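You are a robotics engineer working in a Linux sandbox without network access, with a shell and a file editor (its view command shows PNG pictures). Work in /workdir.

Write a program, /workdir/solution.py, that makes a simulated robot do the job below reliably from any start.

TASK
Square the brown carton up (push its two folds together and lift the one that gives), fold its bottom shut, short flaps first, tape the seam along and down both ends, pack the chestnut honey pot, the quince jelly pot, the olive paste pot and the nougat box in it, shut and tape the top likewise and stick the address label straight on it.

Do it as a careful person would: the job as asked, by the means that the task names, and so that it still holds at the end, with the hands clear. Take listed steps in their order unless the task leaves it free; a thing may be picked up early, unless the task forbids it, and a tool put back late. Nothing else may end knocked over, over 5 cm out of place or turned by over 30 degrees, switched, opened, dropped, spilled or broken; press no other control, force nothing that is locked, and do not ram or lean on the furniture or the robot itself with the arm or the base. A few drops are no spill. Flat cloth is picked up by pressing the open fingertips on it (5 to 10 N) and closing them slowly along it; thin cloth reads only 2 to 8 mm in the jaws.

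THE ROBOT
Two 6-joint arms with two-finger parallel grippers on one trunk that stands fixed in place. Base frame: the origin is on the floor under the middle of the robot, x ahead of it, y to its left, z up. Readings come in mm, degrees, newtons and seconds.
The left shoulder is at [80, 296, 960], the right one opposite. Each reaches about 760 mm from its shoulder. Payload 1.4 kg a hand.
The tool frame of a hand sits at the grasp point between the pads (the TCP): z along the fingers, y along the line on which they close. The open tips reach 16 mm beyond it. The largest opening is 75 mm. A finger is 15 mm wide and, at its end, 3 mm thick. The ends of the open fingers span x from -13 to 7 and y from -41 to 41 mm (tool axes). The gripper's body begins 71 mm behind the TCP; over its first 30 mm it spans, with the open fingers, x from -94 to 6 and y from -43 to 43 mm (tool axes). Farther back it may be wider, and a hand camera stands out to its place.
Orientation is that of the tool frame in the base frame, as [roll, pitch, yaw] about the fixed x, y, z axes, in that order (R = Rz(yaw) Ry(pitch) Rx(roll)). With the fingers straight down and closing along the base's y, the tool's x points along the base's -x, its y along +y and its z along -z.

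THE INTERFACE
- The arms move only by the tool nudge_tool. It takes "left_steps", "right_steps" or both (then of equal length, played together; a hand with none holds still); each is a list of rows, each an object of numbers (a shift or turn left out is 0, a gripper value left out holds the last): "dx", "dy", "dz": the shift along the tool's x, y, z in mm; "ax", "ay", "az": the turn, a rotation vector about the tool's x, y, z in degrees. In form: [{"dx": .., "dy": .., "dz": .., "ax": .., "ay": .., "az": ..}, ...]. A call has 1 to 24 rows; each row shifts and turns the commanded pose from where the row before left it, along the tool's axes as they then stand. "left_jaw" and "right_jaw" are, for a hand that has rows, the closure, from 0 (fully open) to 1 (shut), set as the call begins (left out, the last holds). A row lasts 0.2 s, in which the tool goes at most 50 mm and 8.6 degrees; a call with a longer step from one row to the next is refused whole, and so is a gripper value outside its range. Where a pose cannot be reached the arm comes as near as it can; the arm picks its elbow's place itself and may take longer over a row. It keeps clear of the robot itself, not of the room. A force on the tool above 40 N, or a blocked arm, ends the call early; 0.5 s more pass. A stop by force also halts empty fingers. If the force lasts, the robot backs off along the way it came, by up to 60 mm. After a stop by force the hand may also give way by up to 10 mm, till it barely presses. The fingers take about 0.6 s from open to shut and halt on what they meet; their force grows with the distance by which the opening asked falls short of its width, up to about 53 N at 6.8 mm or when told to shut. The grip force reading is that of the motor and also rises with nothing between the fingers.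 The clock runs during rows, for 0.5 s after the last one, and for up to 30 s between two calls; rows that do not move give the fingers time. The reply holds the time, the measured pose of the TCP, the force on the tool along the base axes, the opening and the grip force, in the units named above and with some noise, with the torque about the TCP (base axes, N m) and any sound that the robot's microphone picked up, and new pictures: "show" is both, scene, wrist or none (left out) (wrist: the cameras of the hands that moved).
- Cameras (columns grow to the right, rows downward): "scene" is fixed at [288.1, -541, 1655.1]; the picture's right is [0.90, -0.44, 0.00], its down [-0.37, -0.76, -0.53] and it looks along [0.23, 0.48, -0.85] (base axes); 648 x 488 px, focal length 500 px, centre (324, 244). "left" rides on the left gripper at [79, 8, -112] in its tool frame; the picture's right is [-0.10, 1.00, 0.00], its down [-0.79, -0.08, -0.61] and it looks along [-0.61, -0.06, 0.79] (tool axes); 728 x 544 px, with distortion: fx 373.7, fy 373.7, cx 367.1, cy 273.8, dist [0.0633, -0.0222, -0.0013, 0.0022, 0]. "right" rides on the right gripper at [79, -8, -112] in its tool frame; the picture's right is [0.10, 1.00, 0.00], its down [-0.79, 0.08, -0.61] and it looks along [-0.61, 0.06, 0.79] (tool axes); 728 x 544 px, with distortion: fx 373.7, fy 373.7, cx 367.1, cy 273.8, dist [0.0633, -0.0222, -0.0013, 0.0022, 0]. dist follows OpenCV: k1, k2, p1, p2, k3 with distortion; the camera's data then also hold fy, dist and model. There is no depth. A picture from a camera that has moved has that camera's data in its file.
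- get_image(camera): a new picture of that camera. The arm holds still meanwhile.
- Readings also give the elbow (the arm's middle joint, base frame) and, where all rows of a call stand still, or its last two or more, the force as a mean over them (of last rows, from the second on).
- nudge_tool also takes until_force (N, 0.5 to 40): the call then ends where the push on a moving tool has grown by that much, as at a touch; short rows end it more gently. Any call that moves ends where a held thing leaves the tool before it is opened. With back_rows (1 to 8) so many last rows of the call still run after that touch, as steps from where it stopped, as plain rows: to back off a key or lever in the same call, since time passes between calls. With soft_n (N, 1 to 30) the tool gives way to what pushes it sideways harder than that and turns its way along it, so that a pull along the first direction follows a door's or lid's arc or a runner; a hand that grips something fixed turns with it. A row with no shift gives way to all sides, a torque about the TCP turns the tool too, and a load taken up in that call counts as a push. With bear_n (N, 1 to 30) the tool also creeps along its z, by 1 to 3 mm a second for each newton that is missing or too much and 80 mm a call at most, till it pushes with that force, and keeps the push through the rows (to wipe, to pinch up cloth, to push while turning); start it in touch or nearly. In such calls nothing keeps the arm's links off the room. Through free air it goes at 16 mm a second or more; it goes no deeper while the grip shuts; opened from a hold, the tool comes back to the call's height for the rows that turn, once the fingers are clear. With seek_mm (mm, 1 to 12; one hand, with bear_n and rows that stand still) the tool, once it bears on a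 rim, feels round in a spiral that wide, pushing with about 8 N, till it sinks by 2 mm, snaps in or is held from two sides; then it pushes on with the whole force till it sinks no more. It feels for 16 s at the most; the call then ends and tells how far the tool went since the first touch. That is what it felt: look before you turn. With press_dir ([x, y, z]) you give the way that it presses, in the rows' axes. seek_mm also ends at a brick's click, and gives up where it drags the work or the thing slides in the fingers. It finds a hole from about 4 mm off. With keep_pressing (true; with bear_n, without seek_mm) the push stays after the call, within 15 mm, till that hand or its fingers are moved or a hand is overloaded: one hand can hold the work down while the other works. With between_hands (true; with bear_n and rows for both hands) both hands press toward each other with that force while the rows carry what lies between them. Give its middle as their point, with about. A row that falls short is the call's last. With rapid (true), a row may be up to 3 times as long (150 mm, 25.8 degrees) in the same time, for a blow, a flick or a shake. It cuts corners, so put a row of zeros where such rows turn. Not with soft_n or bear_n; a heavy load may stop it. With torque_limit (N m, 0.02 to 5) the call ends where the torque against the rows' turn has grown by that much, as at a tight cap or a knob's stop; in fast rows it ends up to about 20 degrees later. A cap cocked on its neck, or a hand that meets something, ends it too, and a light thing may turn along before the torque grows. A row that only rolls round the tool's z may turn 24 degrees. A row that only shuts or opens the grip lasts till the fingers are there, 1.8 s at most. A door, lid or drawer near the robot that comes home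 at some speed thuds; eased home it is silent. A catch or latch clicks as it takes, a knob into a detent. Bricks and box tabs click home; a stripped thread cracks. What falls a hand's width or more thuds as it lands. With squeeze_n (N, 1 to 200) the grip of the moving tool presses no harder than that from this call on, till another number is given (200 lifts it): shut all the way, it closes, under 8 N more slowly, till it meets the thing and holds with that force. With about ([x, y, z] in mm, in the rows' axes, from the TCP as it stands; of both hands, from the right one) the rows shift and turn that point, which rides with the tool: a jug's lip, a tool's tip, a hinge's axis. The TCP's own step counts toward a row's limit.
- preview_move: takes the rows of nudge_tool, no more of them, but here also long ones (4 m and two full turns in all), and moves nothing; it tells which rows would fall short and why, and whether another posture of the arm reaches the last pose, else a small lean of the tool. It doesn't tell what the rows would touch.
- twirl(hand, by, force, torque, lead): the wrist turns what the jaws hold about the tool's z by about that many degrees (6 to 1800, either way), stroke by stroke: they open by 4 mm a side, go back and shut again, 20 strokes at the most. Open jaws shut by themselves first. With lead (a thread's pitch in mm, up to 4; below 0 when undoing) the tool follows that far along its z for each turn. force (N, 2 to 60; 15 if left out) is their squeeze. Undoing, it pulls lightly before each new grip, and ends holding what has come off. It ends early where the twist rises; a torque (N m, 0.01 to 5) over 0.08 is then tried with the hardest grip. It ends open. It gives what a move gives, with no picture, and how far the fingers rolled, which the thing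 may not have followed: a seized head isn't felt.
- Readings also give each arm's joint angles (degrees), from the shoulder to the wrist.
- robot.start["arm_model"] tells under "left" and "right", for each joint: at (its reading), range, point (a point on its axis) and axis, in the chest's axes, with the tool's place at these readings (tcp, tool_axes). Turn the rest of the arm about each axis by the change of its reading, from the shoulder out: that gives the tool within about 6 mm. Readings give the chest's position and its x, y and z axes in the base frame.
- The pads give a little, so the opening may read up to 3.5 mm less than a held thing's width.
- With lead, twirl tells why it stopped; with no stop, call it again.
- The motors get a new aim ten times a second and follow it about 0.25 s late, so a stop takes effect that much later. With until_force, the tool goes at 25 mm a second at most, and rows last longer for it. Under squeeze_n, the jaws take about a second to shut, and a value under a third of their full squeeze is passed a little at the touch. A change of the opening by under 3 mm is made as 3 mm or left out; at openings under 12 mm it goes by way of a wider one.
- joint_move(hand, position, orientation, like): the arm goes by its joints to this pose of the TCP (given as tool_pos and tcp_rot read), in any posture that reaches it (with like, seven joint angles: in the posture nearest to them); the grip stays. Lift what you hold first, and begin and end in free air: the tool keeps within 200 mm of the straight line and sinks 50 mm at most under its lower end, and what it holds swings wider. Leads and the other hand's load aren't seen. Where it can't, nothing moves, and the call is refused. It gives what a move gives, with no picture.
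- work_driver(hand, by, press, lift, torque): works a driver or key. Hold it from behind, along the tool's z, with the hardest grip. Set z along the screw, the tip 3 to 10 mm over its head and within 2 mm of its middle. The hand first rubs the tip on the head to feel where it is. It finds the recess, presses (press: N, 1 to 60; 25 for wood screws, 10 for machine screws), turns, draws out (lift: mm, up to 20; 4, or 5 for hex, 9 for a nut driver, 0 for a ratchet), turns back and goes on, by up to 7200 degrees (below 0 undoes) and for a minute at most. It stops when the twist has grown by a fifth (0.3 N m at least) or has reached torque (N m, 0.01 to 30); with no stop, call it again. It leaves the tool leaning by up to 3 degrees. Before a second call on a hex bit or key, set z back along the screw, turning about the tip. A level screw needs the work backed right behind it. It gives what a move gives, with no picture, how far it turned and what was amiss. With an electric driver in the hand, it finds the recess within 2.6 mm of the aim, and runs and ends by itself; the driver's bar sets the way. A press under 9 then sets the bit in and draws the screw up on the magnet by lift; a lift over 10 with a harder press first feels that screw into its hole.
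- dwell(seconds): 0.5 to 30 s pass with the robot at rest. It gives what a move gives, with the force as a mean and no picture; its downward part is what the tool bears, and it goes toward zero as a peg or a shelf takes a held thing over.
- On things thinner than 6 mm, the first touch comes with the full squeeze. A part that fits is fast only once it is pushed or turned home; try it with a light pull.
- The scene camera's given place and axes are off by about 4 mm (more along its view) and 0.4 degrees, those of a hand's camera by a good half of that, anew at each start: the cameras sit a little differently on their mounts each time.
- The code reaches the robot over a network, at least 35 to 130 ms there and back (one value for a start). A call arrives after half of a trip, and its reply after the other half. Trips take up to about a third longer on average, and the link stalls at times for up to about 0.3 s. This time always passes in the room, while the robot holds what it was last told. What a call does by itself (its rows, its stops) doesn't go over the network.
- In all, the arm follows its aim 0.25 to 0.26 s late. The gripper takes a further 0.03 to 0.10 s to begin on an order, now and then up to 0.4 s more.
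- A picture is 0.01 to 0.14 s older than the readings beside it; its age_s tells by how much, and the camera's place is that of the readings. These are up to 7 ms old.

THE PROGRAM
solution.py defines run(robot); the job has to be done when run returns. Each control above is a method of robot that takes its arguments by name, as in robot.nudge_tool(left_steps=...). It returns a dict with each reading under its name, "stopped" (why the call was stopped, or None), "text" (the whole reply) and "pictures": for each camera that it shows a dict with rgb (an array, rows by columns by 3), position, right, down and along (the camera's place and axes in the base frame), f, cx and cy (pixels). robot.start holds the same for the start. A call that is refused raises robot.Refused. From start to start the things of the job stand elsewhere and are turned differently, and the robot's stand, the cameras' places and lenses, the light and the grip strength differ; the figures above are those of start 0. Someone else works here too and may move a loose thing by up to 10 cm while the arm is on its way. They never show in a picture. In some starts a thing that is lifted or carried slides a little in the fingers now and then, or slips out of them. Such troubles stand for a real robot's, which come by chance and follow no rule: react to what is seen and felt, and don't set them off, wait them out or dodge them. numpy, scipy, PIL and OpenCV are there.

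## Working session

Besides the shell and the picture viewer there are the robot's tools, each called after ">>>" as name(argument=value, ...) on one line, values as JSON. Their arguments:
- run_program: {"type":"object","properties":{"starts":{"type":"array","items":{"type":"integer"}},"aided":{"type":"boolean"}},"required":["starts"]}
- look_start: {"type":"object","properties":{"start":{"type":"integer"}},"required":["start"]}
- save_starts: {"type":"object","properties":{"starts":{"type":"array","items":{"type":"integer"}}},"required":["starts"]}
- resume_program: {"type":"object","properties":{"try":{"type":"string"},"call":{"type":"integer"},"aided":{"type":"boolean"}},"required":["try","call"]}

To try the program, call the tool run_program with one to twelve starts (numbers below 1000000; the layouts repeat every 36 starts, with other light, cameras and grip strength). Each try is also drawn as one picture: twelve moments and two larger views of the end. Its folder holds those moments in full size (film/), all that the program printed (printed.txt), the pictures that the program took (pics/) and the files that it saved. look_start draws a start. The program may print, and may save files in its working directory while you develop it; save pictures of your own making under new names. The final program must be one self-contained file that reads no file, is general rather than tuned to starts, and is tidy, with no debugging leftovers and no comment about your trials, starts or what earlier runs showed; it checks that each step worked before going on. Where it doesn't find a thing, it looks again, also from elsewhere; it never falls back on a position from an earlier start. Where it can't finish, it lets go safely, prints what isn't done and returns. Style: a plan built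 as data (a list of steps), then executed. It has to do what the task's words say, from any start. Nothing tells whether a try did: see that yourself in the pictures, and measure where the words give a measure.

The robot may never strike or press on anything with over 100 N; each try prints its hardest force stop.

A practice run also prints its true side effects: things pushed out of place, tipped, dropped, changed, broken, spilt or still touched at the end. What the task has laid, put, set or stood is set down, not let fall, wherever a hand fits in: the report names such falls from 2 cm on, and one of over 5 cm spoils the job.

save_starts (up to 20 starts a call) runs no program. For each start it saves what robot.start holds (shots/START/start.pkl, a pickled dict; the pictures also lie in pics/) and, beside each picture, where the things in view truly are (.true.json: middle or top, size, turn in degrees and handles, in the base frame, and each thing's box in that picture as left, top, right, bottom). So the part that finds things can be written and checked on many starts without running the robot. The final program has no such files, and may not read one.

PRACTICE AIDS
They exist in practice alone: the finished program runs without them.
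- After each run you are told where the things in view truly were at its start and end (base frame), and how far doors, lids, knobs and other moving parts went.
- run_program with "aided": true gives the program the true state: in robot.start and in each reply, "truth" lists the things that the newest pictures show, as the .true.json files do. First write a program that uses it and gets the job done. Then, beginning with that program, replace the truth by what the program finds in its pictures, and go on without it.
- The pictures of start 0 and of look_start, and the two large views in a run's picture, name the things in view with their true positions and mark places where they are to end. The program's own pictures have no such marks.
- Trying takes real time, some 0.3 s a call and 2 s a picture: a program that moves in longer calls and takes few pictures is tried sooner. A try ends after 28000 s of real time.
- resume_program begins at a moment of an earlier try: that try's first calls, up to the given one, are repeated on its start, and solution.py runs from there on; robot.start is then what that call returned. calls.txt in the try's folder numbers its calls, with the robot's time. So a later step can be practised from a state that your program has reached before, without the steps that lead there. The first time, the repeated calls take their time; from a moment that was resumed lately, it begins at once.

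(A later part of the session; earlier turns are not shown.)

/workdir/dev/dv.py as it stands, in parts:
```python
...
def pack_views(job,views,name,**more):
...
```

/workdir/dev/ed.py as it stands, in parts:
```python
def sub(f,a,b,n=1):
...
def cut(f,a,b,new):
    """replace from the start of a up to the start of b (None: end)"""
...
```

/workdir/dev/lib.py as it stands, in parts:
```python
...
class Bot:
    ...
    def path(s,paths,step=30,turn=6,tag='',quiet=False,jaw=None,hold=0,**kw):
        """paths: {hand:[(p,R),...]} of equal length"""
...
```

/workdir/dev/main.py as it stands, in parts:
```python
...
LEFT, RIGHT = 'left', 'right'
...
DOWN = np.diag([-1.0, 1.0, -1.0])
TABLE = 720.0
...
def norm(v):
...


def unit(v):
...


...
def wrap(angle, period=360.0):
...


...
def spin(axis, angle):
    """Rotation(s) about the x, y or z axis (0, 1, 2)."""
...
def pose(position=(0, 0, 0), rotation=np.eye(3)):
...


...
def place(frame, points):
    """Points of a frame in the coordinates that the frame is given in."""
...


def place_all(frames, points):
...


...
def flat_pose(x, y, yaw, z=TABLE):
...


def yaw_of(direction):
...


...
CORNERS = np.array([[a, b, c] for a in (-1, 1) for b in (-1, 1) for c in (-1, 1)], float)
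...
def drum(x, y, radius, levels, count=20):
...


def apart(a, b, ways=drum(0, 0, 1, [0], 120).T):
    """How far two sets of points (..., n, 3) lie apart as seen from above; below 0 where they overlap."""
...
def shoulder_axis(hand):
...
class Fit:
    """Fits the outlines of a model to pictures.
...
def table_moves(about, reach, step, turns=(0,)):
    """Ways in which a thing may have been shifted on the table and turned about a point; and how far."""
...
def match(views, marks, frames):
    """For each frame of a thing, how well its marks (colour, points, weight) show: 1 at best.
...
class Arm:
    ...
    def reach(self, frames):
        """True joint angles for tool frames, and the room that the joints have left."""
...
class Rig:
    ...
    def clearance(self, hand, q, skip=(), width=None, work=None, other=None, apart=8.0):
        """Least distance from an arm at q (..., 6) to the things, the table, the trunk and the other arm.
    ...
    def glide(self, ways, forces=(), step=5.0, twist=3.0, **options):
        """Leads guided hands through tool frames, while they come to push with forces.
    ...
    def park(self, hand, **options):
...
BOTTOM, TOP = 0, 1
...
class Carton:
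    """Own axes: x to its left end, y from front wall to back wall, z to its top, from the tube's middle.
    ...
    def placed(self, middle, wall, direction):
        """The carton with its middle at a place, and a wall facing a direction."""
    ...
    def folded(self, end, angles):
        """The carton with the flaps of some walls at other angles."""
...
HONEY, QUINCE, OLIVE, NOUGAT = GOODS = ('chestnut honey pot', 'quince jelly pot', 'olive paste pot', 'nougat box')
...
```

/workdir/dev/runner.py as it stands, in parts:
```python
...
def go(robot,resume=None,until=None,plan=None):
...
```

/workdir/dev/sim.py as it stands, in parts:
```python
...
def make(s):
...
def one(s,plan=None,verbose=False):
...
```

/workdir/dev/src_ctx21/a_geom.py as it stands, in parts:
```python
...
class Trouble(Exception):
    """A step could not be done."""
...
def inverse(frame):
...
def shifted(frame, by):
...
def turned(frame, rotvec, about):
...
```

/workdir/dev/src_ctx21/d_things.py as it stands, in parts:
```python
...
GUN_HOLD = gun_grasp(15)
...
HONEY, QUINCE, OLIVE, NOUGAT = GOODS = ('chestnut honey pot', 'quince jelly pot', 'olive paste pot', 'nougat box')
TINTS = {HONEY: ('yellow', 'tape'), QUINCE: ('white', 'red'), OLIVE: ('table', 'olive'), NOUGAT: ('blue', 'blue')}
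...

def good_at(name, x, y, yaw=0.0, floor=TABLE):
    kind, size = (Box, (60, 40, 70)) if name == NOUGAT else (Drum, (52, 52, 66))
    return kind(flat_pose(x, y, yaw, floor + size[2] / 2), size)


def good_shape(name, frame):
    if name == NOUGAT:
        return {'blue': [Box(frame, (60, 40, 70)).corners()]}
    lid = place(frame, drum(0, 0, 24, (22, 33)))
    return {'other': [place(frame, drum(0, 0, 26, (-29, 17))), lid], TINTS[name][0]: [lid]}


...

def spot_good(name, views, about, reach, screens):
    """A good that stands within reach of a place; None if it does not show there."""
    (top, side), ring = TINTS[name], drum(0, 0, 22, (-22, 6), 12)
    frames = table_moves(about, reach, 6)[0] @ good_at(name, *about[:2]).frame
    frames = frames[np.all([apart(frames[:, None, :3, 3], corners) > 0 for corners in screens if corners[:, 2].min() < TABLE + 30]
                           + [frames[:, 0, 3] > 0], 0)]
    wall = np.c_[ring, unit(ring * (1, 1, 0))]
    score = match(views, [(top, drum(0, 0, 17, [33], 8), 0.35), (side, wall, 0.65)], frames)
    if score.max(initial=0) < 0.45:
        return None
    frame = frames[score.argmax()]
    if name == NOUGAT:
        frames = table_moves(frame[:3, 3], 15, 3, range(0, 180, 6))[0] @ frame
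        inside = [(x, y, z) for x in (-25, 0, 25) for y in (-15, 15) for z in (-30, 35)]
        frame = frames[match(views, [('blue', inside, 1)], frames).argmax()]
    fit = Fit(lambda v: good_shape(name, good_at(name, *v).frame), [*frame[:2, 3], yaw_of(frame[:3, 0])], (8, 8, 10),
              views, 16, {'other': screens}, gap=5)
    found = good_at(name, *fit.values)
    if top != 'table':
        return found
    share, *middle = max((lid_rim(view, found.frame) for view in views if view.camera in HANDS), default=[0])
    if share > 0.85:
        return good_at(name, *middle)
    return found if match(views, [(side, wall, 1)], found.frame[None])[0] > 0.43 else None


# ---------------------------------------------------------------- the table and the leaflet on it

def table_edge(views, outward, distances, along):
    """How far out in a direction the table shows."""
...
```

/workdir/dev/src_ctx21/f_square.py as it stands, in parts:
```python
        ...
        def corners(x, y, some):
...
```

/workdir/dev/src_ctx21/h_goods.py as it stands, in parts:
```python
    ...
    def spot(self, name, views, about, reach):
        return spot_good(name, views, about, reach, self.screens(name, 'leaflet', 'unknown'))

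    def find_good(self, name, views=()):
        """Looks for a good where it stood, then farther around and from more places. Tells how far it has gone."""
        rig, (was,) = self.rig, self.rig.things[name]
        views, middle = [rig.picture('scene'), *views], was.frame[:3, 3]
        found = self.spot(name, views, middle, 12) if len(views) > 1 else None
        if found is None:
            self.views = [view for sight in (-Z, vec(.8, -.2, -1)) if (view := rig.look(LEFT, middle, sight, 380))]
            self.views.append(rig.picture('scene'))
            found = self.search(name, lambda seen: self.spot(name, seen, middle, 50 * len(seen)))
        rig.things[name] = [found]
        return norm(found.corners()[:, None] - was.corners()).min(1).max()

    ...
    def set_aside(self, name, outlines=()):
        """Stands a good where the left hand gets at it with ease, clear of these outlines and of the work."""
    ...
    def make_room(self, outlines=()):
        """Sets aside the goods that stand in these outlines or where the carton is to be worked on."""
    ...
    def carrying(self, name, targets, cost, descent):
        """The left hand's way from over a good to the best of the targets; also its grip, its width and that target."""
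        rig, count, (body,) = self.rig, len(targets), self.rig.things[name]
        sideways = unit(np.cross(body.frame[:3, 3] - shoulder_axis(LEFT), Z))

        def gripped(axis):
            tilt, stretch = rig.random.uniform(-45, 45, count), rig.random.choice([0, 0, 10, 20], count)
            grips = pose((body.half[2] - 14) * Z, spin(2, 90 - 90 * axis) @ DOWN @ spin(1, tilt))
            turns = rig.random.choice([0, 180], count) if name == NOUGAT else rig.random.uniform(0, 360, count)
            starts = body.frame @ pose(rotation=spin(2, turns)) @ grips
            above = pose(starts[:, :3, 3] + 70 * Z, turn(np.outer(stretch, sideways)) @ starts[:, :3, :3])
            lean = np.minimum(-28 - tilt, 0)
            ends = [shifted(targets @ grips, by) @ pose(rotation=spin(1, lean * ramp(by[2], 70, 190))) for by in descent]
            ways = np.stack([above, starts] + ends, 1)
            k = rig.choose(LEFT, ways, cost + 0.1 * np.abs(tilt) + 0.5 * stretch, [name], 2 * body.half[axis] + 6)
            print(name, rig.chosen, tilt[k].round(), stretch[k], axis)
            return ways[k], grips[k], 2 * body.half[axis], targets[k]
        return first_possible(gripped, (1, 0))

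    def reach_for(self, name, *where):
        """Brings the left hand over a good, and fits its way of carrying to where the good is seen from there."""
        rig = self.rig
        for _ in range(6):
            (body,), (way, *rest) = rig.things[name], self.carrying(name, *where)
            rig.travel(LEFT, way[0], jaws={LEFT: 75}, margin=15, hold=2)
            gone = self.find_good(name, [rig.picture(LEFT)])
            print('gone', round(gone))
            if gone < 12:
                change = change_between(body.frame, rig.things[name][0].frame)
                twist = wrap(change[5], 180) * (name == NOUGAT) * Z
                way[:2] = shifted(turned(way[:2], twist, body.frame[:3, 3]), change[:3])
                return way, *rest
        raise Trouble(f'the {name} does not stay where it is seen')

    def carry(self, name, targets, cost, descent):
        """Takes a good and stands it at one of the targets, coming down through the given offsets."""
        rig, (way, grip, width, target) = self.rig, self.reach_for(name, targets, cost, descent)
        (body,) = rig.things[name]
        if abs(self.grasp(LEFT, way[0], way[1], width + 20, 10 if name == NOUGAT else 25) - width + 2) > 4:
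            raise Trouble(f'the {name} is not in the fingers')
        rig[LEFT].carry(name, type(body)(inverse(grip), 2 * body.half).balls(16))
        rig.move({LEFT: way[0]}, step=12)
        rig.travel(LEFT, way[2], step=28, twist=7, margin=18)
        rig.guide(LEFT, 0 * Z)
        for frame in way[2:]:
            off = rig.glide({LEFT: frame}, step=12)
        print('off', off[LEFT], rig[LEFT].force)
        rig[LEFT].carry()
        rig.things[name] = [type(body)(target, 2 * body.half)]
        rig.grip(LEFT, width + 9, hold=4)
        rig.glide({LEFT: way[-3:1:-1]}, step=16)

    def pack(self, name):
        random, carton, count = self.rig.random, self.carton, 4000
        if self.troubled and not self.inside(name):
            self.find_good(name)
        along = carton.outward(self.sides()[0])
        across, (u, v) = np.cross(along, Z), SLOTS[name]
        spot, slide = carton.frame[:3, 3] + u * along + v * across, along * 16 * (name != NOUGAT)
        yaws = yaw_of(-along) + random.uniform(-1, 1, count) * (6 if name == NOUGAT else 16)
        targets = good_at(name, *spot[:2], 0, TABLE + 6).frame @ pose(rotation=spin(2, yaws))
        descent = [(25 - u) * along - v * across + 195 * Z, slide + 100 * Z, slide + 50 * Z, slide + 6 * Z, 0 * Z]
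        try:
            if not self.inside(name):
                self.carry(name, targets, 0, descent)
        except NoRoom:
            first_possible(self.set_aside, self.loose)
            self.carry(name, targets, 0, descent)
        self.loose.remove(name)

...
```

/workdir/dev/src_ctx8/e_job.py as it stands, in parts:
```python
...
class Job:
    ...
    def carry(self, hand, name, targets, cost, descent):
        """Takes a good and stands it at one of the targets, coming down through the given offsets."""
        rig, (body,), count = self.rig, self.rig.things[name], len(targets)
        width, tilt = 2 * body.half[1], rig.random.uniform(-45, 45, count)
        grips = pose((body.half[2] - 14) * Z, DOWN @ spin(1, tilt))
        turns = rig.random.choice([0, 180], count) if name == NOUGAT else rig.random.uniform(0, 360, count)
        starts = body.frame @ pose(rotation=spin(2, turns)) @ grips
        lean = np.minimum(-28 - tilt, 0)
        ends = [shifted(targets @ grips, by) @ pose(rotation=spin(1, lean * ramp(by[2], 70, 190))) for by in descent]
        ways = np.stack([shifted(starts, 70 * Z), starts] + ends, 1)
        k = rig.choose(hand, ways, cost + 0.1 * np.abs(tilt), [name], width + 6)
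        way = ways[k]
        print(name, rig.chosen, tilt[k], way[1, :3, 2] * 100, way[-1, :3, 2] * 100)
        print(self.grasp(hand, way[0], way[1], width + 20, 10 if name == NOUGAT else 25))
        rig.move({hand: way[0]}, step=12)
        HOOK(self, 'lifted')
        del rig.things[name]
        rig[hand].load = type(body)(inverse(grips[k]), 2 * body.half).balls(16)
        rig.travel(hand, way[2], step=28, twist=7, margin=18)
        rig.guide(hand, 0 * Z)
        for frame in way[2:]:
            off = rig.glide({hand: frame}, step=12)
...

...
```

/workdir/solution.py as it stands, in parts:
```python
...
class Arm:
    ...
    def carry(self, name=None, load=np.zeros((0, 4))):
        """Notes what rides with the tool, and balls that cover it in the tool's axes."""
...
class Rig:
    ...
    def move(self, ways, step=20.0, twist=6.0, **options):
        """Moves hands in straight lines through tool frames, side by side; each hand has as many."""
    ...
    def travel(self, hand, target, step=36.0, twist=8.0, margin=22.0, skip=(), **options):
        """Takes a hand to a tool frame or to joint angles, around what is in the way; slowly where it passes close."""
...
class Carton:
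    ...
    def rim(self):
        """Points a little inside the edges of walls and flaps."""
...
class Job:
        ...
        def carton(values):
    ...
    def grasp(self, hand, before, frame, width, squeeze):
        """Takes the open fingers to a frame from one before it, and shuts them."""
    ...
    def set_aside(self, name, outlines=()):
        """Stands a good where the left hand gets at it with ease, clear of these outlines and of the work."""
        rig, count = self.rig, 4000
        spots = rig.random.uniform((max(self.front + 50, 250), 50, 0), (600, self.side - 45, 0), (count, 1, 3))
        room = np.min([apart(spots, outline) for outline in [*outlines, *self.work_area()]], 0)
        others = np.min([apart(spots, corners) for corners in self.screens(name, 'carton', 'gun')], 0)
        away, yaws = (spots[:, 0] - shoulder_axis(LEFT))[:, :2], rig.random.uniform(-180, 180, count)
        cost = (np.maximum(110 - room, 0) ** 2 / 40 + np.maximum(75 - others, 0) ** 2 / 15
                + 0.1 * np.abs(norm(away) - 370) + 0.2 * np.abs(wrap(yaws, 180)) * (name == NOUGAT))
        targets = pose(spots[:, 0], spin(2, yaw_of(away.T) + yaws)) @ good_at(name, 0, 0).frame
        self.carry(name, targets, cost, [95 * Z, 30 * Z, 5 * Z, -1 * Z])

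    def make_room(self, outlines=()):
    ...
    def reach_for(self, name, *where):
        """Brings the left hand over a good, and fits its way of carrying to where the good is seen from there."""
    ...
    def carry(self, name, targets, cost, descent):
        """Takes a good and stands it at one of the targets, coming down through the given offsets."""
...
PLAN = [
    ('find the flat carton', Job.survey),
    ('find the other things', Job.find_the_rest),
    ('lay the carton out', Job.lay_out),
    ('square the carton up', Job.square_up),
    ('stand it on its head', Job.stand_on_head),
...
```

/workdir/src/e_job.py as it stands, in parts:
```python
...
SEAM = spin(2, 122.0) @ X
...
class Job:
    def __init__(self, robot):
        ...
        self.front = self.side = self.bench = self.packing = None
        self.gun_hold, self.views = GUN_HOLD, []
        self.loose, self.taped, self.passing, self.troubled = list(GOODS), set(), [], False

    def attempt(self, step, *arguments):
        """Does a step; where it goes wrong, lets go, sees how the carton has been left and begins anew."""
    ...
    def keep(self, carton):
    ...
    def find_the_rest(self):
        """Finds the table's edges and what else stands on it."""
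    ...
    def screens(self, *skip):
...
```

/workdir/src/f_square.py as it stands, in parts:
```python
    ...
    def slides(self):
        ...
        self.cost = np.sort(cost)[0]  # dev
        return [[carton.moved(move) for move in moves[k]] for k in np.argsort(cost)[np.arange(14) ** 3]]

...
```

```bash
cd /workdir; python - <<'E'
import sys; sys.path.insert(0,'dev')
from ed import sub,cut
sub('f_square.py','np.arange(14) ** 3]','np.arange(38) ** 2]')
cut('d_things.py','\n\ndef good_at','def good_shape','''WAYS_UP = [np.eye(3), spin(1, 90), spin(1, 90) @ spin(2, 90)]


def good_at(name, x, y, yaw=0.0, floor=TABLE, way_up=WAYS_UP[0]):
    kind, size = (Box, (60, 40, 70)) if name == NOUGAT else (Drum, (52, 52, 66))
    return kind(flat_pose(x, y, yaw, floor + np.abs(way_up[2]) @ size / 2) @ pose(rotation=way_up), size)


def lies(good):
    return good.frame[2, 2] < 0.5


''')
cut('d_things.py','def spot_good(','    wall = np.c_[ring','''def free_places(about, reach, screens):
    """Shifts from a place to those within reach of it where nothing else stands."""
    moves = table_moves(about, reach, 6)[0]
    spots = place_all(moves, [about])
    return moves[np.all([apart(spots, corners) > 0 for corners in screens if corners[:, 2].min() < TABLE + 30]
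                        + [spots[:, 0, 0] > 0], 0)]


def spot_good(name, views, about, reach, screens):
    """A good that stands within reach of a place; None if it does not show there."""
    (top, side), ring = TINTS[name], drum(0, 0, 22, (-22, 6), 12)
    frames = free_places(about, reach, screens) @ good_at(name, *about[:2]).frame
''')
sub('d_things.py','''

# ---------------------------------------------------------------- the table and''','''

def good_marks(name):
    (top, side), ring = TINTS[name], drum(0, 0, 22, (-24, -9, 6, 27), 12)
    wall, ends = np.c_[ring, unit(ring * (1, 1, 0))], [np.c_[drum(0, 0, 15, [z], 8), np.tile(z / 33 * Z, (8, 1))] for z in (-33, 33)]
    return [(top, np.vstack([wall[ring[:, 2] > 20], ends[1]]), 0.4), (side, np.vstack([wall[ring[:, 2] < 20], ends[0]]), 0.6)]


def spot_fallen(name, views, about, reach, screens):
    """A good that stands or lies within reach of a place; None if it does not show there."""
    moves = free_places(about, reach, screens)
    score = match(views, [(TINTS[name][1], drum(*about[:2], 12, (TABLE + 15, TABLE + 35), 6), 1)], moves)
    if score.max(initial=0) < 0.3:
        return None
    middle, found = place(moves[score.argmax()], about), []
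    for way_up in WAYS_UP[:3 if name == NOUGAT else 2]:
        frames = table_moves(middle, 30, 3, range(0, 360, 10))[0] @ good_at(name, *middle[:2], way_up=way_up).frame
        marks = [('blue', CORNERS * (26, 16, 31), 1)] if name == NOUGAT else good_marks(name)
        frame = frames[match(views, marks, frames).argmax()]
        fit = Fit(lambda v: good_shape(name, good_at(name, *v, way_up=way_up).frame),
                  [*frame[:2, 3], yaw_of(frame[:3, :3] @ way_up[0])], (8, 8, 10), views, 16, {'other': screens}, gap=5)
        good = good_at(name, *fit.values, way_up=way_up)
        found.append((fit.quality + 2 * match(views, marks, good.frame[None])[0], good))
        print('   way', fit.values, round(fit.quality, 2), match(views, marks, np.array([frame, good.frame])) * 10, score.max().round(2))
    quality, good = max(found, key=lambda one: one[0])
    if lies(good):
        return good if quality > 1.2 else None
    return spot_good(name, views, good.frame[:3, 3], 12, screens)


# ---------------------------------------------------------------- the table and''')
sub('h_goods.py','''        return spot_good(name, views, about, reach, self.screens(name, 'leaflet', 'unknown'))''','''        spot = spot_fallen if name in self.disturbed else spot_good
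        return spot(name, views, about, reach, self.screens(name, 'leaflet', 'unknown'))''')
sub('h_goods.py','''        return norm(found.corners()[:, None] - was.corners()).min(1).max()''','''        tipped = norm(found.frame[:3, 2] - was.frame[:3, 2]) * was.half[2] * (name != NOUGAT or lies(found) != lies(was))
        return max(norm(found.corners()[:, None] - was.corners()).min(1).max(), tipped)''')
cut('h_goods.py','''        sideways = unit(np.cross(body''','''            starts = body.frame''','''        sideways = unit(np.cross(body.frame[:3, 3] - shoulder_axis(LEFT), Z))
        most, depth, work = (85, 27, []) if lies(body) else (45, 14, None)

        def gripped(axis):
            tilt, stretch = rig.random.uniform(-most, most, count), rig.random.choice([0, 0, 10, 20], count)
            grips = pose((body.half[2] - depth) * Z, spin(2, 90 - 90 * axis) @ DOWN @ spin(1, tilt))
            turns = rig.random.choice([0, 180], count) if name == NOUGAT or lies(body) else rig.random.uniform(0, 360, count)
''')
sub('h_goods.py',"[name], 2 * body.half[axis] + 6)","[name], 2 * body.half[axis] + 6, work)")
sub('h_goods.py',"* (name == NOUGAT) * Z","* (name == NOUGAT or lies(body)) * Z")
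sub('h_goods.py','''        (body,) = rig.things[name]
        if abs(''','''        (body,) = rig.things[name]
        self.disturbed.add(name)
        if abs(''')
sub('h_goods.py','''        rig.glide({LEFT: way[-3:1:-1]}, step=16)
''','''        rig.glide({LEFT: way[-3:1:-1]}, step=16)
        if not lies(body):
            self.disturbed.remove(name)
''')
sub('h_goods.py','''            self.find_good(name)
        along =''','''            self.find_good(name)
            if lies(self.rig.things[name][0]):
                self.set_aside(name)
        along =''')
sub('e_job.py',"self.gun_hold, self.views = GUN_HOLD, []","self.gun_hold, self.views, self.disturbed = GUN_HOLD, [], set()")
E
python dev/build.py
cat > dev/simgood.py <<'E'
from sim import *
def g(s):
    out=io.StringIO(); R=[]
    with contextlib.redirect_stdout(out):
        job=make(s); main.spot_fallen=main.spot_good; job.find_the_rest(); job.make_room(); rig=job.rig; rig.park(RIGHT)
        job.keep(Carton((0,0,0),90,-90).folded(BOTTOM,dict.fromkeys(range(4),90)).placed(job.packing,1,SEAM)); r=np.random.default_rng(s)
        for k in range(12):
            n=GOODS[k%4]; rig.park(LEFT); was=rig.things[n]
            while True:
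                b=good_at(n,*(was[0].frame[:2,3]+r.normal(0,50,2)),r.uniform(0,360),way_up=WAYS_UP[r.integers(1,3) if n==NOUGAT else 1])
                if min(apart(b.corners(),c) for c in job.screens(n))>0 and b.frame[0,3]>job.front+20: break
            rig.things[n]=[b]; a=wrap(yaw_of(b.frame[:3,2])-yaw_of(b.frame[:3,3]-shoulder_axis(LEFT)))
            tag=f"{n[0]}{a:.0f}/{norm((b.frame[:3,3]-shoulder_axis(LEFT))[:2]):.0f}/{min(apart(b.corners(),c) for c in job.screens(n)):.0f}"
            try: job.attempt(Job.set_aside,n); R.append('ok' if not job.troubled else 'ok2')
            except Trouble as e: R.append(tag); rig.things[n]=was
    return f"{s}: {' '.join(R)} {out.getvalue().count('BUG')}"
if __name__=='__main__':
    with mp.Pool(2) as p: print('\n'.join(p.map(g,[int(a) for a in sys.argv[1:]])))
E
cd dev; time OPENBLAS_NUM_THREADS=1 python simgood.py 8 3 9 20
```

```text
8: c106/449/10 ok2 ok n106/423/14 ok ok ok2 n30/373/24 c-15/306/39 ok ok n-176/401/23 0
3: c-154/274/43 ok2 o-55/210/1 n-114/337/80 c34/269/28 q-40/244/72 o152/172/42 n-4/321/54 ok q-80/196/16 ok n60/360/66 0
9: ok ok o24/453/30 n66/307/17 c-69/665/99 ok o-149/407/62 ok c-49/531/13 ok o96/459/38 n-88/473/45 0
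20: ok2 ok2 ok2 n20/430/26 ok ok2 ok n86/426/46 c-61/341/41 q7/425/38 ok n105/482/70 0
real	0m36.412s
user	1m1.244s
sys	0m0.140s
```

```bash
cd /workdir/dev; grep -n "^def body_balls" -A22 ../src/a_geom.py; grep -n "^LIMITS" ../src/a_geom.py; cat > /tmp/f.py <<'E'
import sys; sys.path.insert(0,'/workdir/dev')
from sim import *
out=io.StringIO()
with contextlib.redirect_stdout(out):
    job=make(8); job.find_the_rest(); rig=job.rig; rig.park(RIGHT)
rig.things={}
T=np.arange(-90,91,10.)
print('tilt',T)
for lying in (1,0):
  for R in (280,370,460):
    for a in range(0,360,45):
        p=shoulder_axis(LEFT)+R*X; b=good_at(HONEY,p[0],p[1],a,way_up=WAYS_UP[lying]); ok=np.zeros(len(T),bool)
        for turn_ in (0,180)[:1+lying]:
            g=pose(6*Z,DOWN@spin(1,T)); F=b.frame@pose(rotation=spin(2,turn_))@g; F=np.stack([F,shifted(F,70*Z)],1)
            q,room=rig[LEFT].reach(F); ok|=(room.min(1)>5)&(rig.clearance(LEFT,q,[],58,[]).min(1)>4)
        print(f"{'L' if lying else 'U'}{R} {a:3d} "+''.join('#' if o else '.' for o in ok),end='\n' if a%180==135 else '  ')
E
python /tmp/f.py
```

```text
304:def body_balls(hand):
305-    y = -8 * SIDE[hand]
306-    return np.array([(x, side, -83, 13) for x in (-82, -57, -31, -6) for side in (-32, 0, 32)]
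307-                    + [(-44, 0, z, 30) for z in (-112, -138, -166)] + [(-80, 0, -105, 16), (88, y, -121, 17)]
308-                    + [(x, y, -126, 8) for x in (0, 18, 36, 54, 70)])
309-
310-
311-UPPER, LOWER, RIDING = slice(0, 4), slice(4, 11), slice(11, None)
312-
313-
314-def arm_balls(hand, q, on_tool):
315-    """Middles (..., n, 3) and radii of balls over the upper arm, the lower arm and what rides on the tool."""
316-    tool, (shoulder, elbow, knee, joint, middle, motor) = chain(hand, q)
317-    links = ([shoulder + (elbow - shoulder) * k for k in (0.3, 0.5, 0.75, 1)]
318-             + [knee + (joint - knee) * k for k in (0.15, 0.4, 0.6, 0.8, 1)] + [(joint + middle) / 2, motor])
319-    radii = np.r_[[42, 38, 40, 62, 44, 36, 36, 36, 44, 34, 39], on_tool[:, 3]]
320-    return np.concatenate([np.stack(links, -2), place_all(tool, on_tool[:, :3])], -2), radii
217:LIMITS = np.array([[-148, 173], [-88, 118], [2, 175], [-88, 88], [2, 178], [-118, 118]], float)
tilt [-90. -80. -70. -60. -50. -40. -30. -20. -10.   0.  10.  20.  30.  40.  50.  60.  70.  80.  90.]
L280   0 ####...............  L280  45 #####..............  L280  90 #####.........#####  L280 135 ....#........######
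L280 180 ..............#####  L280 225 ...##........######  L280 270 #####.........#####  L280 315 #####..............
L370   0 ##.................  L370  45 ###................  L370  90 #####........######  L370 135 .............######
L370 180 .............######  L370 225 .............######  L370 270 #####.........#####  L370 315 ###................
L460   0 #..................  L460  45 #..................  L460  90 #####........######  L460 135 .............######
L460 180 .............######  L460 225 .............######  L460 270 #####........######  L460 315 #..................
U280   0 ....#########......  U280  45 ...###########.....  U280  90 .....##########....  U280 135 .............##....
U280 180 ...................  U280 225 .............##....  U280 270 .....##########....  U280 315 ...###########.....
U370   0 ...########........  U370  45 ...#########.......  U370  90 .....##########....  U370 135 ...................
U370 180 ...................  U370 225 ...................  U370 270 ....###########....  U370 315 ...#########.......
U460   0 ...#######.........  U460  45 ...#######.........  U460  90 ....###########....  U460 135 ...................
U460 180 ...................  U460 225 ...................  U460 270 ....##########.....  U460 315 ...#######.........
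```

```bash
cd /workdir; python - <<'E'
import sys; sys.path.insert(0,'dev')
from ed import sub,cut
sub('h_goods.py','''        most, depth, work = (85, 27, []) if lies(body) else (45, 14, None)
''','''        tilts, depth, work = (np.r_[-95:-38, 38:95], 27, []) if lies(body) else (np.r_[-45:46], 14, None)
''')
sub('h_goods.py','rig.random.uniform(-most, most, count)','rig.random.choice(tilts, count)')
sub('h_goods.py','''with ease, clear of these outlines and of the work."""
        rig, count = self.rig, 4000
''','''with ease, clear of these outlines and of the work.

        One that lies so that the wrist can't right it is first laid there crosswise to the arm.
        """
        rig, count, descent = self.rig, 10000, [95 * Z, 30 * Z, 5 * Z, -1 * Z]
''')
sub('h_goods.py','''        targets = pose(spots[:, 0], spin(2, yaw_of(away.T) + yaws)) @ good_at(name, 0, 0).frame
        self.carry(name, targets, cost, [95 * Z, 30 * Z, 5 * Z, -1 * Z])
''','''        places = pose(spots[:, 0], spin(2, yaw_of(away.T) + yaws))
        try:
            self.carry(name, places @ good_at(name, 0, 0).frame, cost, descent)
        except NoRoom:
            (body,) = rig.things[name]
            if not lies(body):
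                raise
            lying = inverse(flat_pose(*body.frame[:2, 3], yaw_of(body.frame[:3, 2]), 0)) @ body.frame
            self.carry(name, places @ lying, cost + np.abs(np.abs(yaws) - 90), descent)
            self.carry(name, places @ good_at(name, 0, 0).frame, cost, descent)
''')
E
python dev/build.py; cd dev; time OPENBLAS_NUM_THREADS=1 python simgood.py 8 3 9 20
cat > stub_good.py <<'E'
import os; os.environ['OPENBLAS_NUM_THREADS']='1'
import sys; sys.path.insert(0,'/workdir/dev')
from runner import *
def topple(job,name):
    rig=job.rig
    if job.troubled:
        job.find_good(name); job.set_aside(name); job.find_good(name); return
    rig.park(RIGHT); (b,)=rig.things[name]
    way,grip,width,_=job.reach_for(name,b.frame@pose(rotation=spin(2,rig.random.uniform(0,360,3000))),0,[70*Z])
    job.disturbed.add(name); job.grasp(LEFT,way[0],way[1],width+20,10 if name==NOUGAT else 25)
    F=np.array([turned(shifted(way[1],55*Z),50*unit(rig.random.normal(0,1,3)*(1,1,0)),way[1,:3,3]+55*Z) for _ in range(200)])
    q,room=rig[LEFT].reach(F); F=F[np.argmax((room>5)&(rig.clearance(LEFT,q,[name])>5))]
    rig.move({LEFT:way[0]},step=12); rig.travel(LEFT,F,skip=[name]); rig.grip(LEFT,75,hold=8)
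    raise Trouble('practice drop')
_sf=main.spot_fallen; J=[None]
def sf(name,views,about,reach,screens):
    job=J[0]; r=_sf(name,views,about,reach,screens); t=job.rig.robot.truth.get(name,{})
    print('   true',job.rig.robot.n,name[:5],len(views),reach,t.get('centre'),t.get('yaw'),t.get('tilt'),'mine',r and (r.frame[:3,3].round(),round(yaw_of(r.frame[:3,2]))))
    pack_views(job,views,f'sf_{job.rig.robot.n}.pkl',a=(name,about,reach,screens),t=t)
    return r
main.spot_fallen=sf
def run(robot): go(robot,plan=PLAN[:2]+[('me',lambda j:J.__setitem__(0,j))]+[('room',lambda j:j.make_room([j.carton.rim()]))]+[('practice '+n,topple,n) for n in GOODS])
E
cp stub_good.py ../solution.py; grep -n "^def turned" -A4 ../src/a_geom.py; grep -n "def pack_views" -A8 dv.py
```

```text
8: c106/449/10 ok2 ok n106/423/14 ok ok ok ok2 ok q-110/357/29 ok ok 0
3: c-154/274/43 ok2 o-55/210/1 n-114/337/15 c34/269/28 ok2 ok n143/339/66 ok ok ok n-49/347/28 0
9: c-144/333/9 ok ok n66/307/17 ok q-60/542/58 ok n-146/258/61 ok ok ok n-52/278/52 0
20: ok ok2 ok2 n92/533/111 ok ok2 o-87/430/32 ok2 ok ok o26/505/31 ok2 0
111:def turned(frame, rotvec, about):
112-    return pose(about) @ pose(rotation=turn(rotvec)) @ pose(-np.asarray(about, float)) @ frame
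113-
114-
115-def flat_pose(x, y, yaw, z=TABLE):
132:def pack_views(job,views,name,**more):
133-    out=[dict(camera=v.camera,frame=v.frame,focal=v.focal,centre=v.centre,q=v.q,read=v.read,cast=job.rig.casts[v.camera],rgb=cv2.imencode('.jpg',v.rgb[:,:,::-1],[cv2.IMWRITE_JPEG_QUALITY,97,cv2.IMWRITE_JPEG_SAMPLING_FACTOR,cv2.IMWRITE_JPEG_SAMPLING_FACTOR_444])[1],hidden=cv2.imencode('.png',v.hidden)[1]) for v in views if v is not None]
134-    pickle.dump(dict(views=out,truth=job.rig.robot.truth,**more),open(name,'wb'))
135-def load_views(name):
136-    o=pickle.load(open(name,'rb')); vs=[]
137-    for d in o['views']:
138-        F=d['frame']; v=View(d['camera'],dict(rgb=cv2.imdecode(d['rgb'],1)[:,:,::-1],f=d['focal'][0],fy=d['focal'][1],cx=d['centre'][0],cy=d['centre'][1],position=F[:3,3],right=F[:3,0],down=F[:3,1],along=F[:3,2]),d['cast'])
139-        v.hidden=cv2.imdecode(d['hidden'],0); v.q=d['q']; v.read=d['read']; vs.append(v)
140-    o['views']=vs; return o
real	1m28.056s
user	2m27.508s
sys	0m1.597s
```

>>> run_program(starts=[332,336,350], aided=true)

```text
start 332: the program ran to its end; ended at 174 s after 105 calls; force stops 0; side effects: pk honey was dropped, not set down; chestnut honey pot was let fall 5 cm into its place; picture: runs/121_start332/film.png
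truly, at the start (base frame, mm): brown carton middle [449.0, -51.0, 722.0], turned -77.0 degrees; chestnut honey pot middle [427.0, 157.0, 753.0], turned -100.0 degrees; brown carton inside top [406.0, -61.0, 803.0], turned -77.0 degrees; quince jelly pot middle [400.0, 242.0, 753.0], turned -33.0 degrees; olive paste pot middle [342.0, 353.0, 753.0], turned 53.0 degrees; nougat box middle [469.0, 353.0, 755.0], turned 147.0 degrees; address label middle [590.0, 212.0, 795.0], turned -89.0 degrees; brown carton left bottom flap middle [358.0, -41.0, 728.0], turned to 0.0 degrees (shut 90.0, open 0.0); brown carton front bottom flap middle [360.0, -71.0, 722.0], turned to 0.0 degrees (shut 90.0, open 0.0); brown carton left wall middle [443.0, -21.0, 728.0], turned to 2.0 degrees (shut 90.0, open 0.0); brown carton back bottom flap middle [396.0, -227.0, 731.0], turned to 0.0 degrees (shut 90.0, open 0.0); brown carton left top flap middle [528.0, -2.0, 728.0], turned to 0.0 degrees (shut 90.0, open 0.0); brown carton right bottom flap middle [407.0, -255.0, 725.0], turned to -0.0 degrees (shut 90.0, open 0.0); brown carton back wall middle [485.0, -206.0, 731.0], turned to 178.0 degrees (shut 90.0, open 0.0); brown carton front top flap middle [539.0, -30.0, 722.0], turned to 0.0 degrees (shut 90.0, open 0.0); brown carton right wall middle [492.0, -236.0, 725.0], turned to 2.0 degrees (shut 90.0, open 0.0)
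truly, at the end (base frame, mm): brown carton middle [449.0, -51.0, 722.0], turned -77.0 degrees; chestnut honey pot middle [432.0, 171.0, 746.0], turned -17.0 degrees; quince jelly pot middle [400.0, 242.0, 753.0], turned -33.0 degrees; olive paste pot middle [342.0, 353.0, 753.0], turned 53.0 degrees; nougat box middle [469.0, 353.0, 755.0], turned 147.0 degrees; address label middle [590.0, 212.0, 795.0], turned -89.0 degrees; red tape gun middle [451.0, -459.0, 749.0], turned 7.0 degrees; brown carton right bottom flap middle [407.0, -255.0, 725.0], turned to -0.0 degrees (shut 90.0, open 0.0); brown carton back bottom flap middle [396.0, -227.0, 731.0], turned to 0.0 degrees (shut 90.0, open 0.0); brown carton right wall middle [492.0, -236.0, 725.0], turned to 2.0 degrees (shut 90.0, open 0.0); brown carton back wall middle [485.0, -206.0, 731.0], turned to 178.0 degrees (shut 90.0, open 0.0)
truly, parts that move: brown carton left bottom flap turns from 90 (shut) to 0 (open) degrees: 0 at the start, 0 to 0 on the way, 0 at the end; brown carton front bottom flap turns from 90 (shut) to 0 (open) degrees: 0 at the start, 0 to 0 on the way, 0 at the end; brown carton left wall turns from 90 (shut) to 0 (open) degrees: 2 at the start, 2 to 2 on the way, 2 at the end; brown carton back bottom flap turns from 90 (shut) to 0 (open) degrees: 0 at the start, 0 to 0 on the way, 0 at the end; brown carton left top flap turns from 90 (shut) to 0 (open) degrees: 0 at the start, 0 to 0 on the way, 0 at the end; brown carton right bottom flap turns from 90 (shut) to 0 (open) degrees: -0 at the start, -0 to -0 on the way, -0 at the end; brown carton back wall turns from 90 (shut) to 0 (open) degrees: 178 at the start, 178 to 178 on the way, 178 at the end; brown carton front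 top flap turns from 90 (shut) to 0 (open) degrees: 0 at the start, 0 to 0 on the way, 0 at the end
4 practice chestnut honey pot: Trouble('the left hand has no room at [429. 182. 816.]') @attempt 156s cpu20

start 336: the program ran to its end; ended at 524 s after 341 calls; force stops 0; side effects: quince jelly pot was let fall 5 cm into its place; picture: runs/121_start336/film.png
truly, at the start (base frame, mm): brown carton middle [422.0, -163.0, 722.0], turned -104.0 degrees; chestnut honey pot middle [319.0, 197.0, 753.0], turned -34.0 degrees; brown carton inside top [379.0, -152.0, 803.0], turned -104.0 degrees; quince jelly pot middle [464.0, 57.0, 753.0], turned 112.0 degrees; olive paste pot middle [332.0, 16.0, 753.0], turned -167.0 degrees; nougat box middle [420.0, 153.0, 755.0], turned 18.0 degrees; address label middle [582.0, 71.0, 795.0], turned -107.0 degrees; brown carton left bottom flap middle [344.0, -113.0, 728.0], turned to 0.0 degrees (shut 90.0, open 0.0); brown carton front bottom flap middle [333.0, -141.0, 722.0], turned to 0.0 degrees (shut 90.0, open 0.0); brown carton left wall middle [429.0, -134.0, 728.0], turned to 2.0 degrees (shut 90.0, open 0.0); brown carton back bottom flap middle [295.0, -296.0, 731.0], turned to 0.0 degrees (shut 90.0, open 0.0); brown carton back wall middle [383.0, -318.0, 731.0], turned to 178.0 degrees (shut 90.0, open 0.0); brown carton left top flap middle [514.0, -155.0, 728.0], turned to 0.0 degrees (shut 90.0, open 0.0); brown carton right bottom flap middle [291.0, -326.0, 725.0], turned to -0.0 degrees (shut 90.0, open 0.0); brown carton front top flap middle [511.0, -185.0, 722.0], turned to 0.0 degrees (shut 90.0, open 0.0); brown carton right wall middle [376.0, -348.0, 725.0], turned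 to 2.0 degrees (shut 90.0, open 0.0)
truly, at the end (base frame, mm): brown carton middle [422.0, -163.0, 722.0], turned -104.0 degrees; chestnut honey pot middle [529.0, 348.0, 753.0], turned -75.0 degrees; brown carton inside top [379.0, -152.0, 803.0], turned -104.0 degrees; quince jelly pot middle [437.0, 311.0, 753.0], turned -13.0 degrees; olive paste pot middle [373.0, 390.0, 753.0], turned -112.0 degrees; nougat box middle [380.0, 234.0, 755.0], turned -109.0 degrees; address label middle [582.0, 71.0, 795.0], turned -107.0 degrees; brown carton right bottom flap middle [291.0, -326.0, 725.0], turned to -0.0 degrees (shut 90.0, open 0.0); brown carton back bottom flap middle [295.0, -296.0, 731.0], turned to 0.0 degrees (shut 90.0, open 0.0); brown carton right wall middle [376.0, -348.0, 725.0], turned to 2.0 degrees (shut 90.0, open 0.0); brown carton back wall middle [383.0, -318.0, 731.0], turned to 178.0 degrees (shut 90.0, open 0.0); brown carton right top flap middle [461.0, -369.0, 725.0], turned to -0.0 degrees (shut 90.0, open 0.0); brown carton back top flap middle [472.0, -340.0, 731.0], turned to 0.0 degrees (shut 90.0, open 0.0); red tape gun middle [460.0, -553.0, 749.0], turned -15.0 degrees; brown carton front bottom flap middle [333.0, -141.0, 722.0], turned to 0.0 degrees (shut 90.0, open 0.0); brown carton left bottom flap middle [344.0, -113.0, 728.0], turned to 0.0 degrees (shut 90.0, open 0.0)
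truly, parts that move: brown carton left bottom flap turns from 90 (shut) to 0 (open) degrees: 0 at the start, 0 to 0 on the way, 0 at the end; brown carton front bottom flap turns from 90 (shut) to 0 (open) degrees: 0 at the start, 0 to 0 on the way, 0 at the end; brown carton left wall turns from 90 (shut) to 0 (open) degrees: 2 at the start, 2 to 2 on the way, 2 at the end; brown carton back bottom flap turns from 90 (shut) to 0 (open) degrees: 0 at the start, 0 to 0 on the way, 0 at the end; brown carton back wall turns from 90 (shut) to 0 (open) degrees: 178 at the start, 178 to 178 on the way, 178 at the end; brown carton left top flap turns from 90 (shut) to 0 (open) degrees: 0 at the start, 0 to 0 on the way, 0 at the end; brown carton right bottom flap turns from 90 (shut) to 0 (open) degrees: -0 at the start, -0 to -0 on the way, -0 at the end; brown carton front top flap turns from 90 (shut) to 0 (open) degrees: 0 at the start, 0 to 0 on the way, 0 at the end
done 471s cpu32

start 350: the program ran to its end; ended at 413 s after 261 calls; force stops 0; side effects: pk olives was dropped, not set down; olive paste pot was let fall 7 cm into its place; picture: runs/121_start350/film.png
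truly, at the start (base frame, mm): brown carton middle [487.0, -54.0, 722.0], turned -75.0 degrees; chestnut honey pot middle [416.0, 160.0, 753.0], turned 26.0 degrees; brown carton inside top [444.0, -66.0, 803.0], turned -75.0 degrees; quince jelly pot middle [367.0, 299.0, 753.0], turned 137.0 degrees; olive paste pot middle [546.0, 293.0, 753.0], turned -21.0 degrees; nougat box middle [523.0, 172.0, 755.0], turned 145.0 degrees; address label middle [641.0, 181.0, 795.0], turned -104.0 degrees; brown carton left bottom flap middle [394.0, -49.0, 728.0], turned to 0.0 degrees (shut 90.0, open 0.0); brown carton front bottom flap middle [399.0, -79.0, 722.0], turned to 0.0 degrees (shut 90.0, open 0.0); brown carton left wall middle [479.0, -25.0, 728.0], turned to 2.0 degrees (shut 90.0, open 0.0); label feeder middle [666.0, 175.0, 757.0], turned -104.0 degrees; brown carton back bottom flap middle [441.0, -233.0, 731.0], turned to 0.0 degrees (shut 90.0, open 0.0); brown carton left top flap middle [563.0, -2.0, 728.0], turned to 0.0 degrees (shut 90.0, open 0.0); brown carton right bottom flap middle [453.0, -261.0, 725.0], turned to -0.0 degrees (shut 90.0, open 0.0); brown carton front top flap middle [575.0, -30.0, 722.0], turned to 0.0 degrees (shut 90.0, open 0.0); brown carton back wall middle [529.0, -208.0, 731.0], turned to 178.0 degrees (shut 90.0, open 0.0)
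truly, at the end (base frame, mm): brown carton middle [487.0, -54.0, 722.0], turned -75.0 degrees; chestnut honey pot middle [424.0, 395.0, 753.0], turned 157.0 degrees; brown carton inside top [444.0, -66.0, 803.0], turned -75.0 degrees; quince jelly pot middle [431.0, 306.0, 753.0], turned 3.0 degrees; olive paste pot middle [544.0, 275.0, 746.0], turned -4.0 degrees; nougat box middle [523.0, 172.0, 755.0], turned 145.0 degrees; address label middle [641.0, 181.0, 795.0], turned -104.0 degrees; brown carton back bottom flap middle [441.0, -233.0, 731.0], turned to 0.0 degrees (shut 90.0, open 0.0); brown carton right bottom flap middle [453.0, -261.0, 725.0], turned to -0.0 degrees (shut 90.0, open 0.0); red tape gun middle [542.0, -487.0, 749.0], turned 14.0 degrees; brown carton right wall middle [537.0, -238.0, 725.0], turned to 2.0 degrees (shut 90.0, open 0.0); brown carton back wall middle [529.0, -208.0, 731.0], turned to 178.0 degrees (shut 90.0, open 0.0)
truly, parts that move: brown carton left bottom flap turns from 90 (shut) to 0 (open) degrees: 0 at the start, 0 to 0 on the way, 0 at the end; brown carton front bottom flap turns from 90 (shut) to 0 (open) degrees: 0 at the start, 0 to 0 on the way, 0 at the end; brown carton left wall turns from 90 (shut) to 0 (open) degrees: 2 at the start, 2 to 2 on the way, 2 at the end; brown carton back bottom flap turns from 90 (shut) to 0 (open) degrees: 0 at the start, 0 to 0 on the way, 0 at the end; brown carton left top flap turns from 90 (shut) to 0 (open) degrees: 0 at the start, 0 to 0 on the way, 0 at the end; brown carton right bottom flap turns from 90 (shut) to 0 (open) degrees: -0 at the start, -0 to -0 on the way, -0 at the end; brown carton front top flap turns from 90 (shut) to 0 (open) degrees: 0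 at the start, 0 to 0 on the way, 0 at the end; brown carton back wall turns from 90 (shut) to 0 (open) degrees: 178 at the start, 178 to 178 on the way, 178 at the end
6 practice olive paste pot: Trouble('the left hand has no room at [511. 303. 816.]') @attempt 356s cpu27
```

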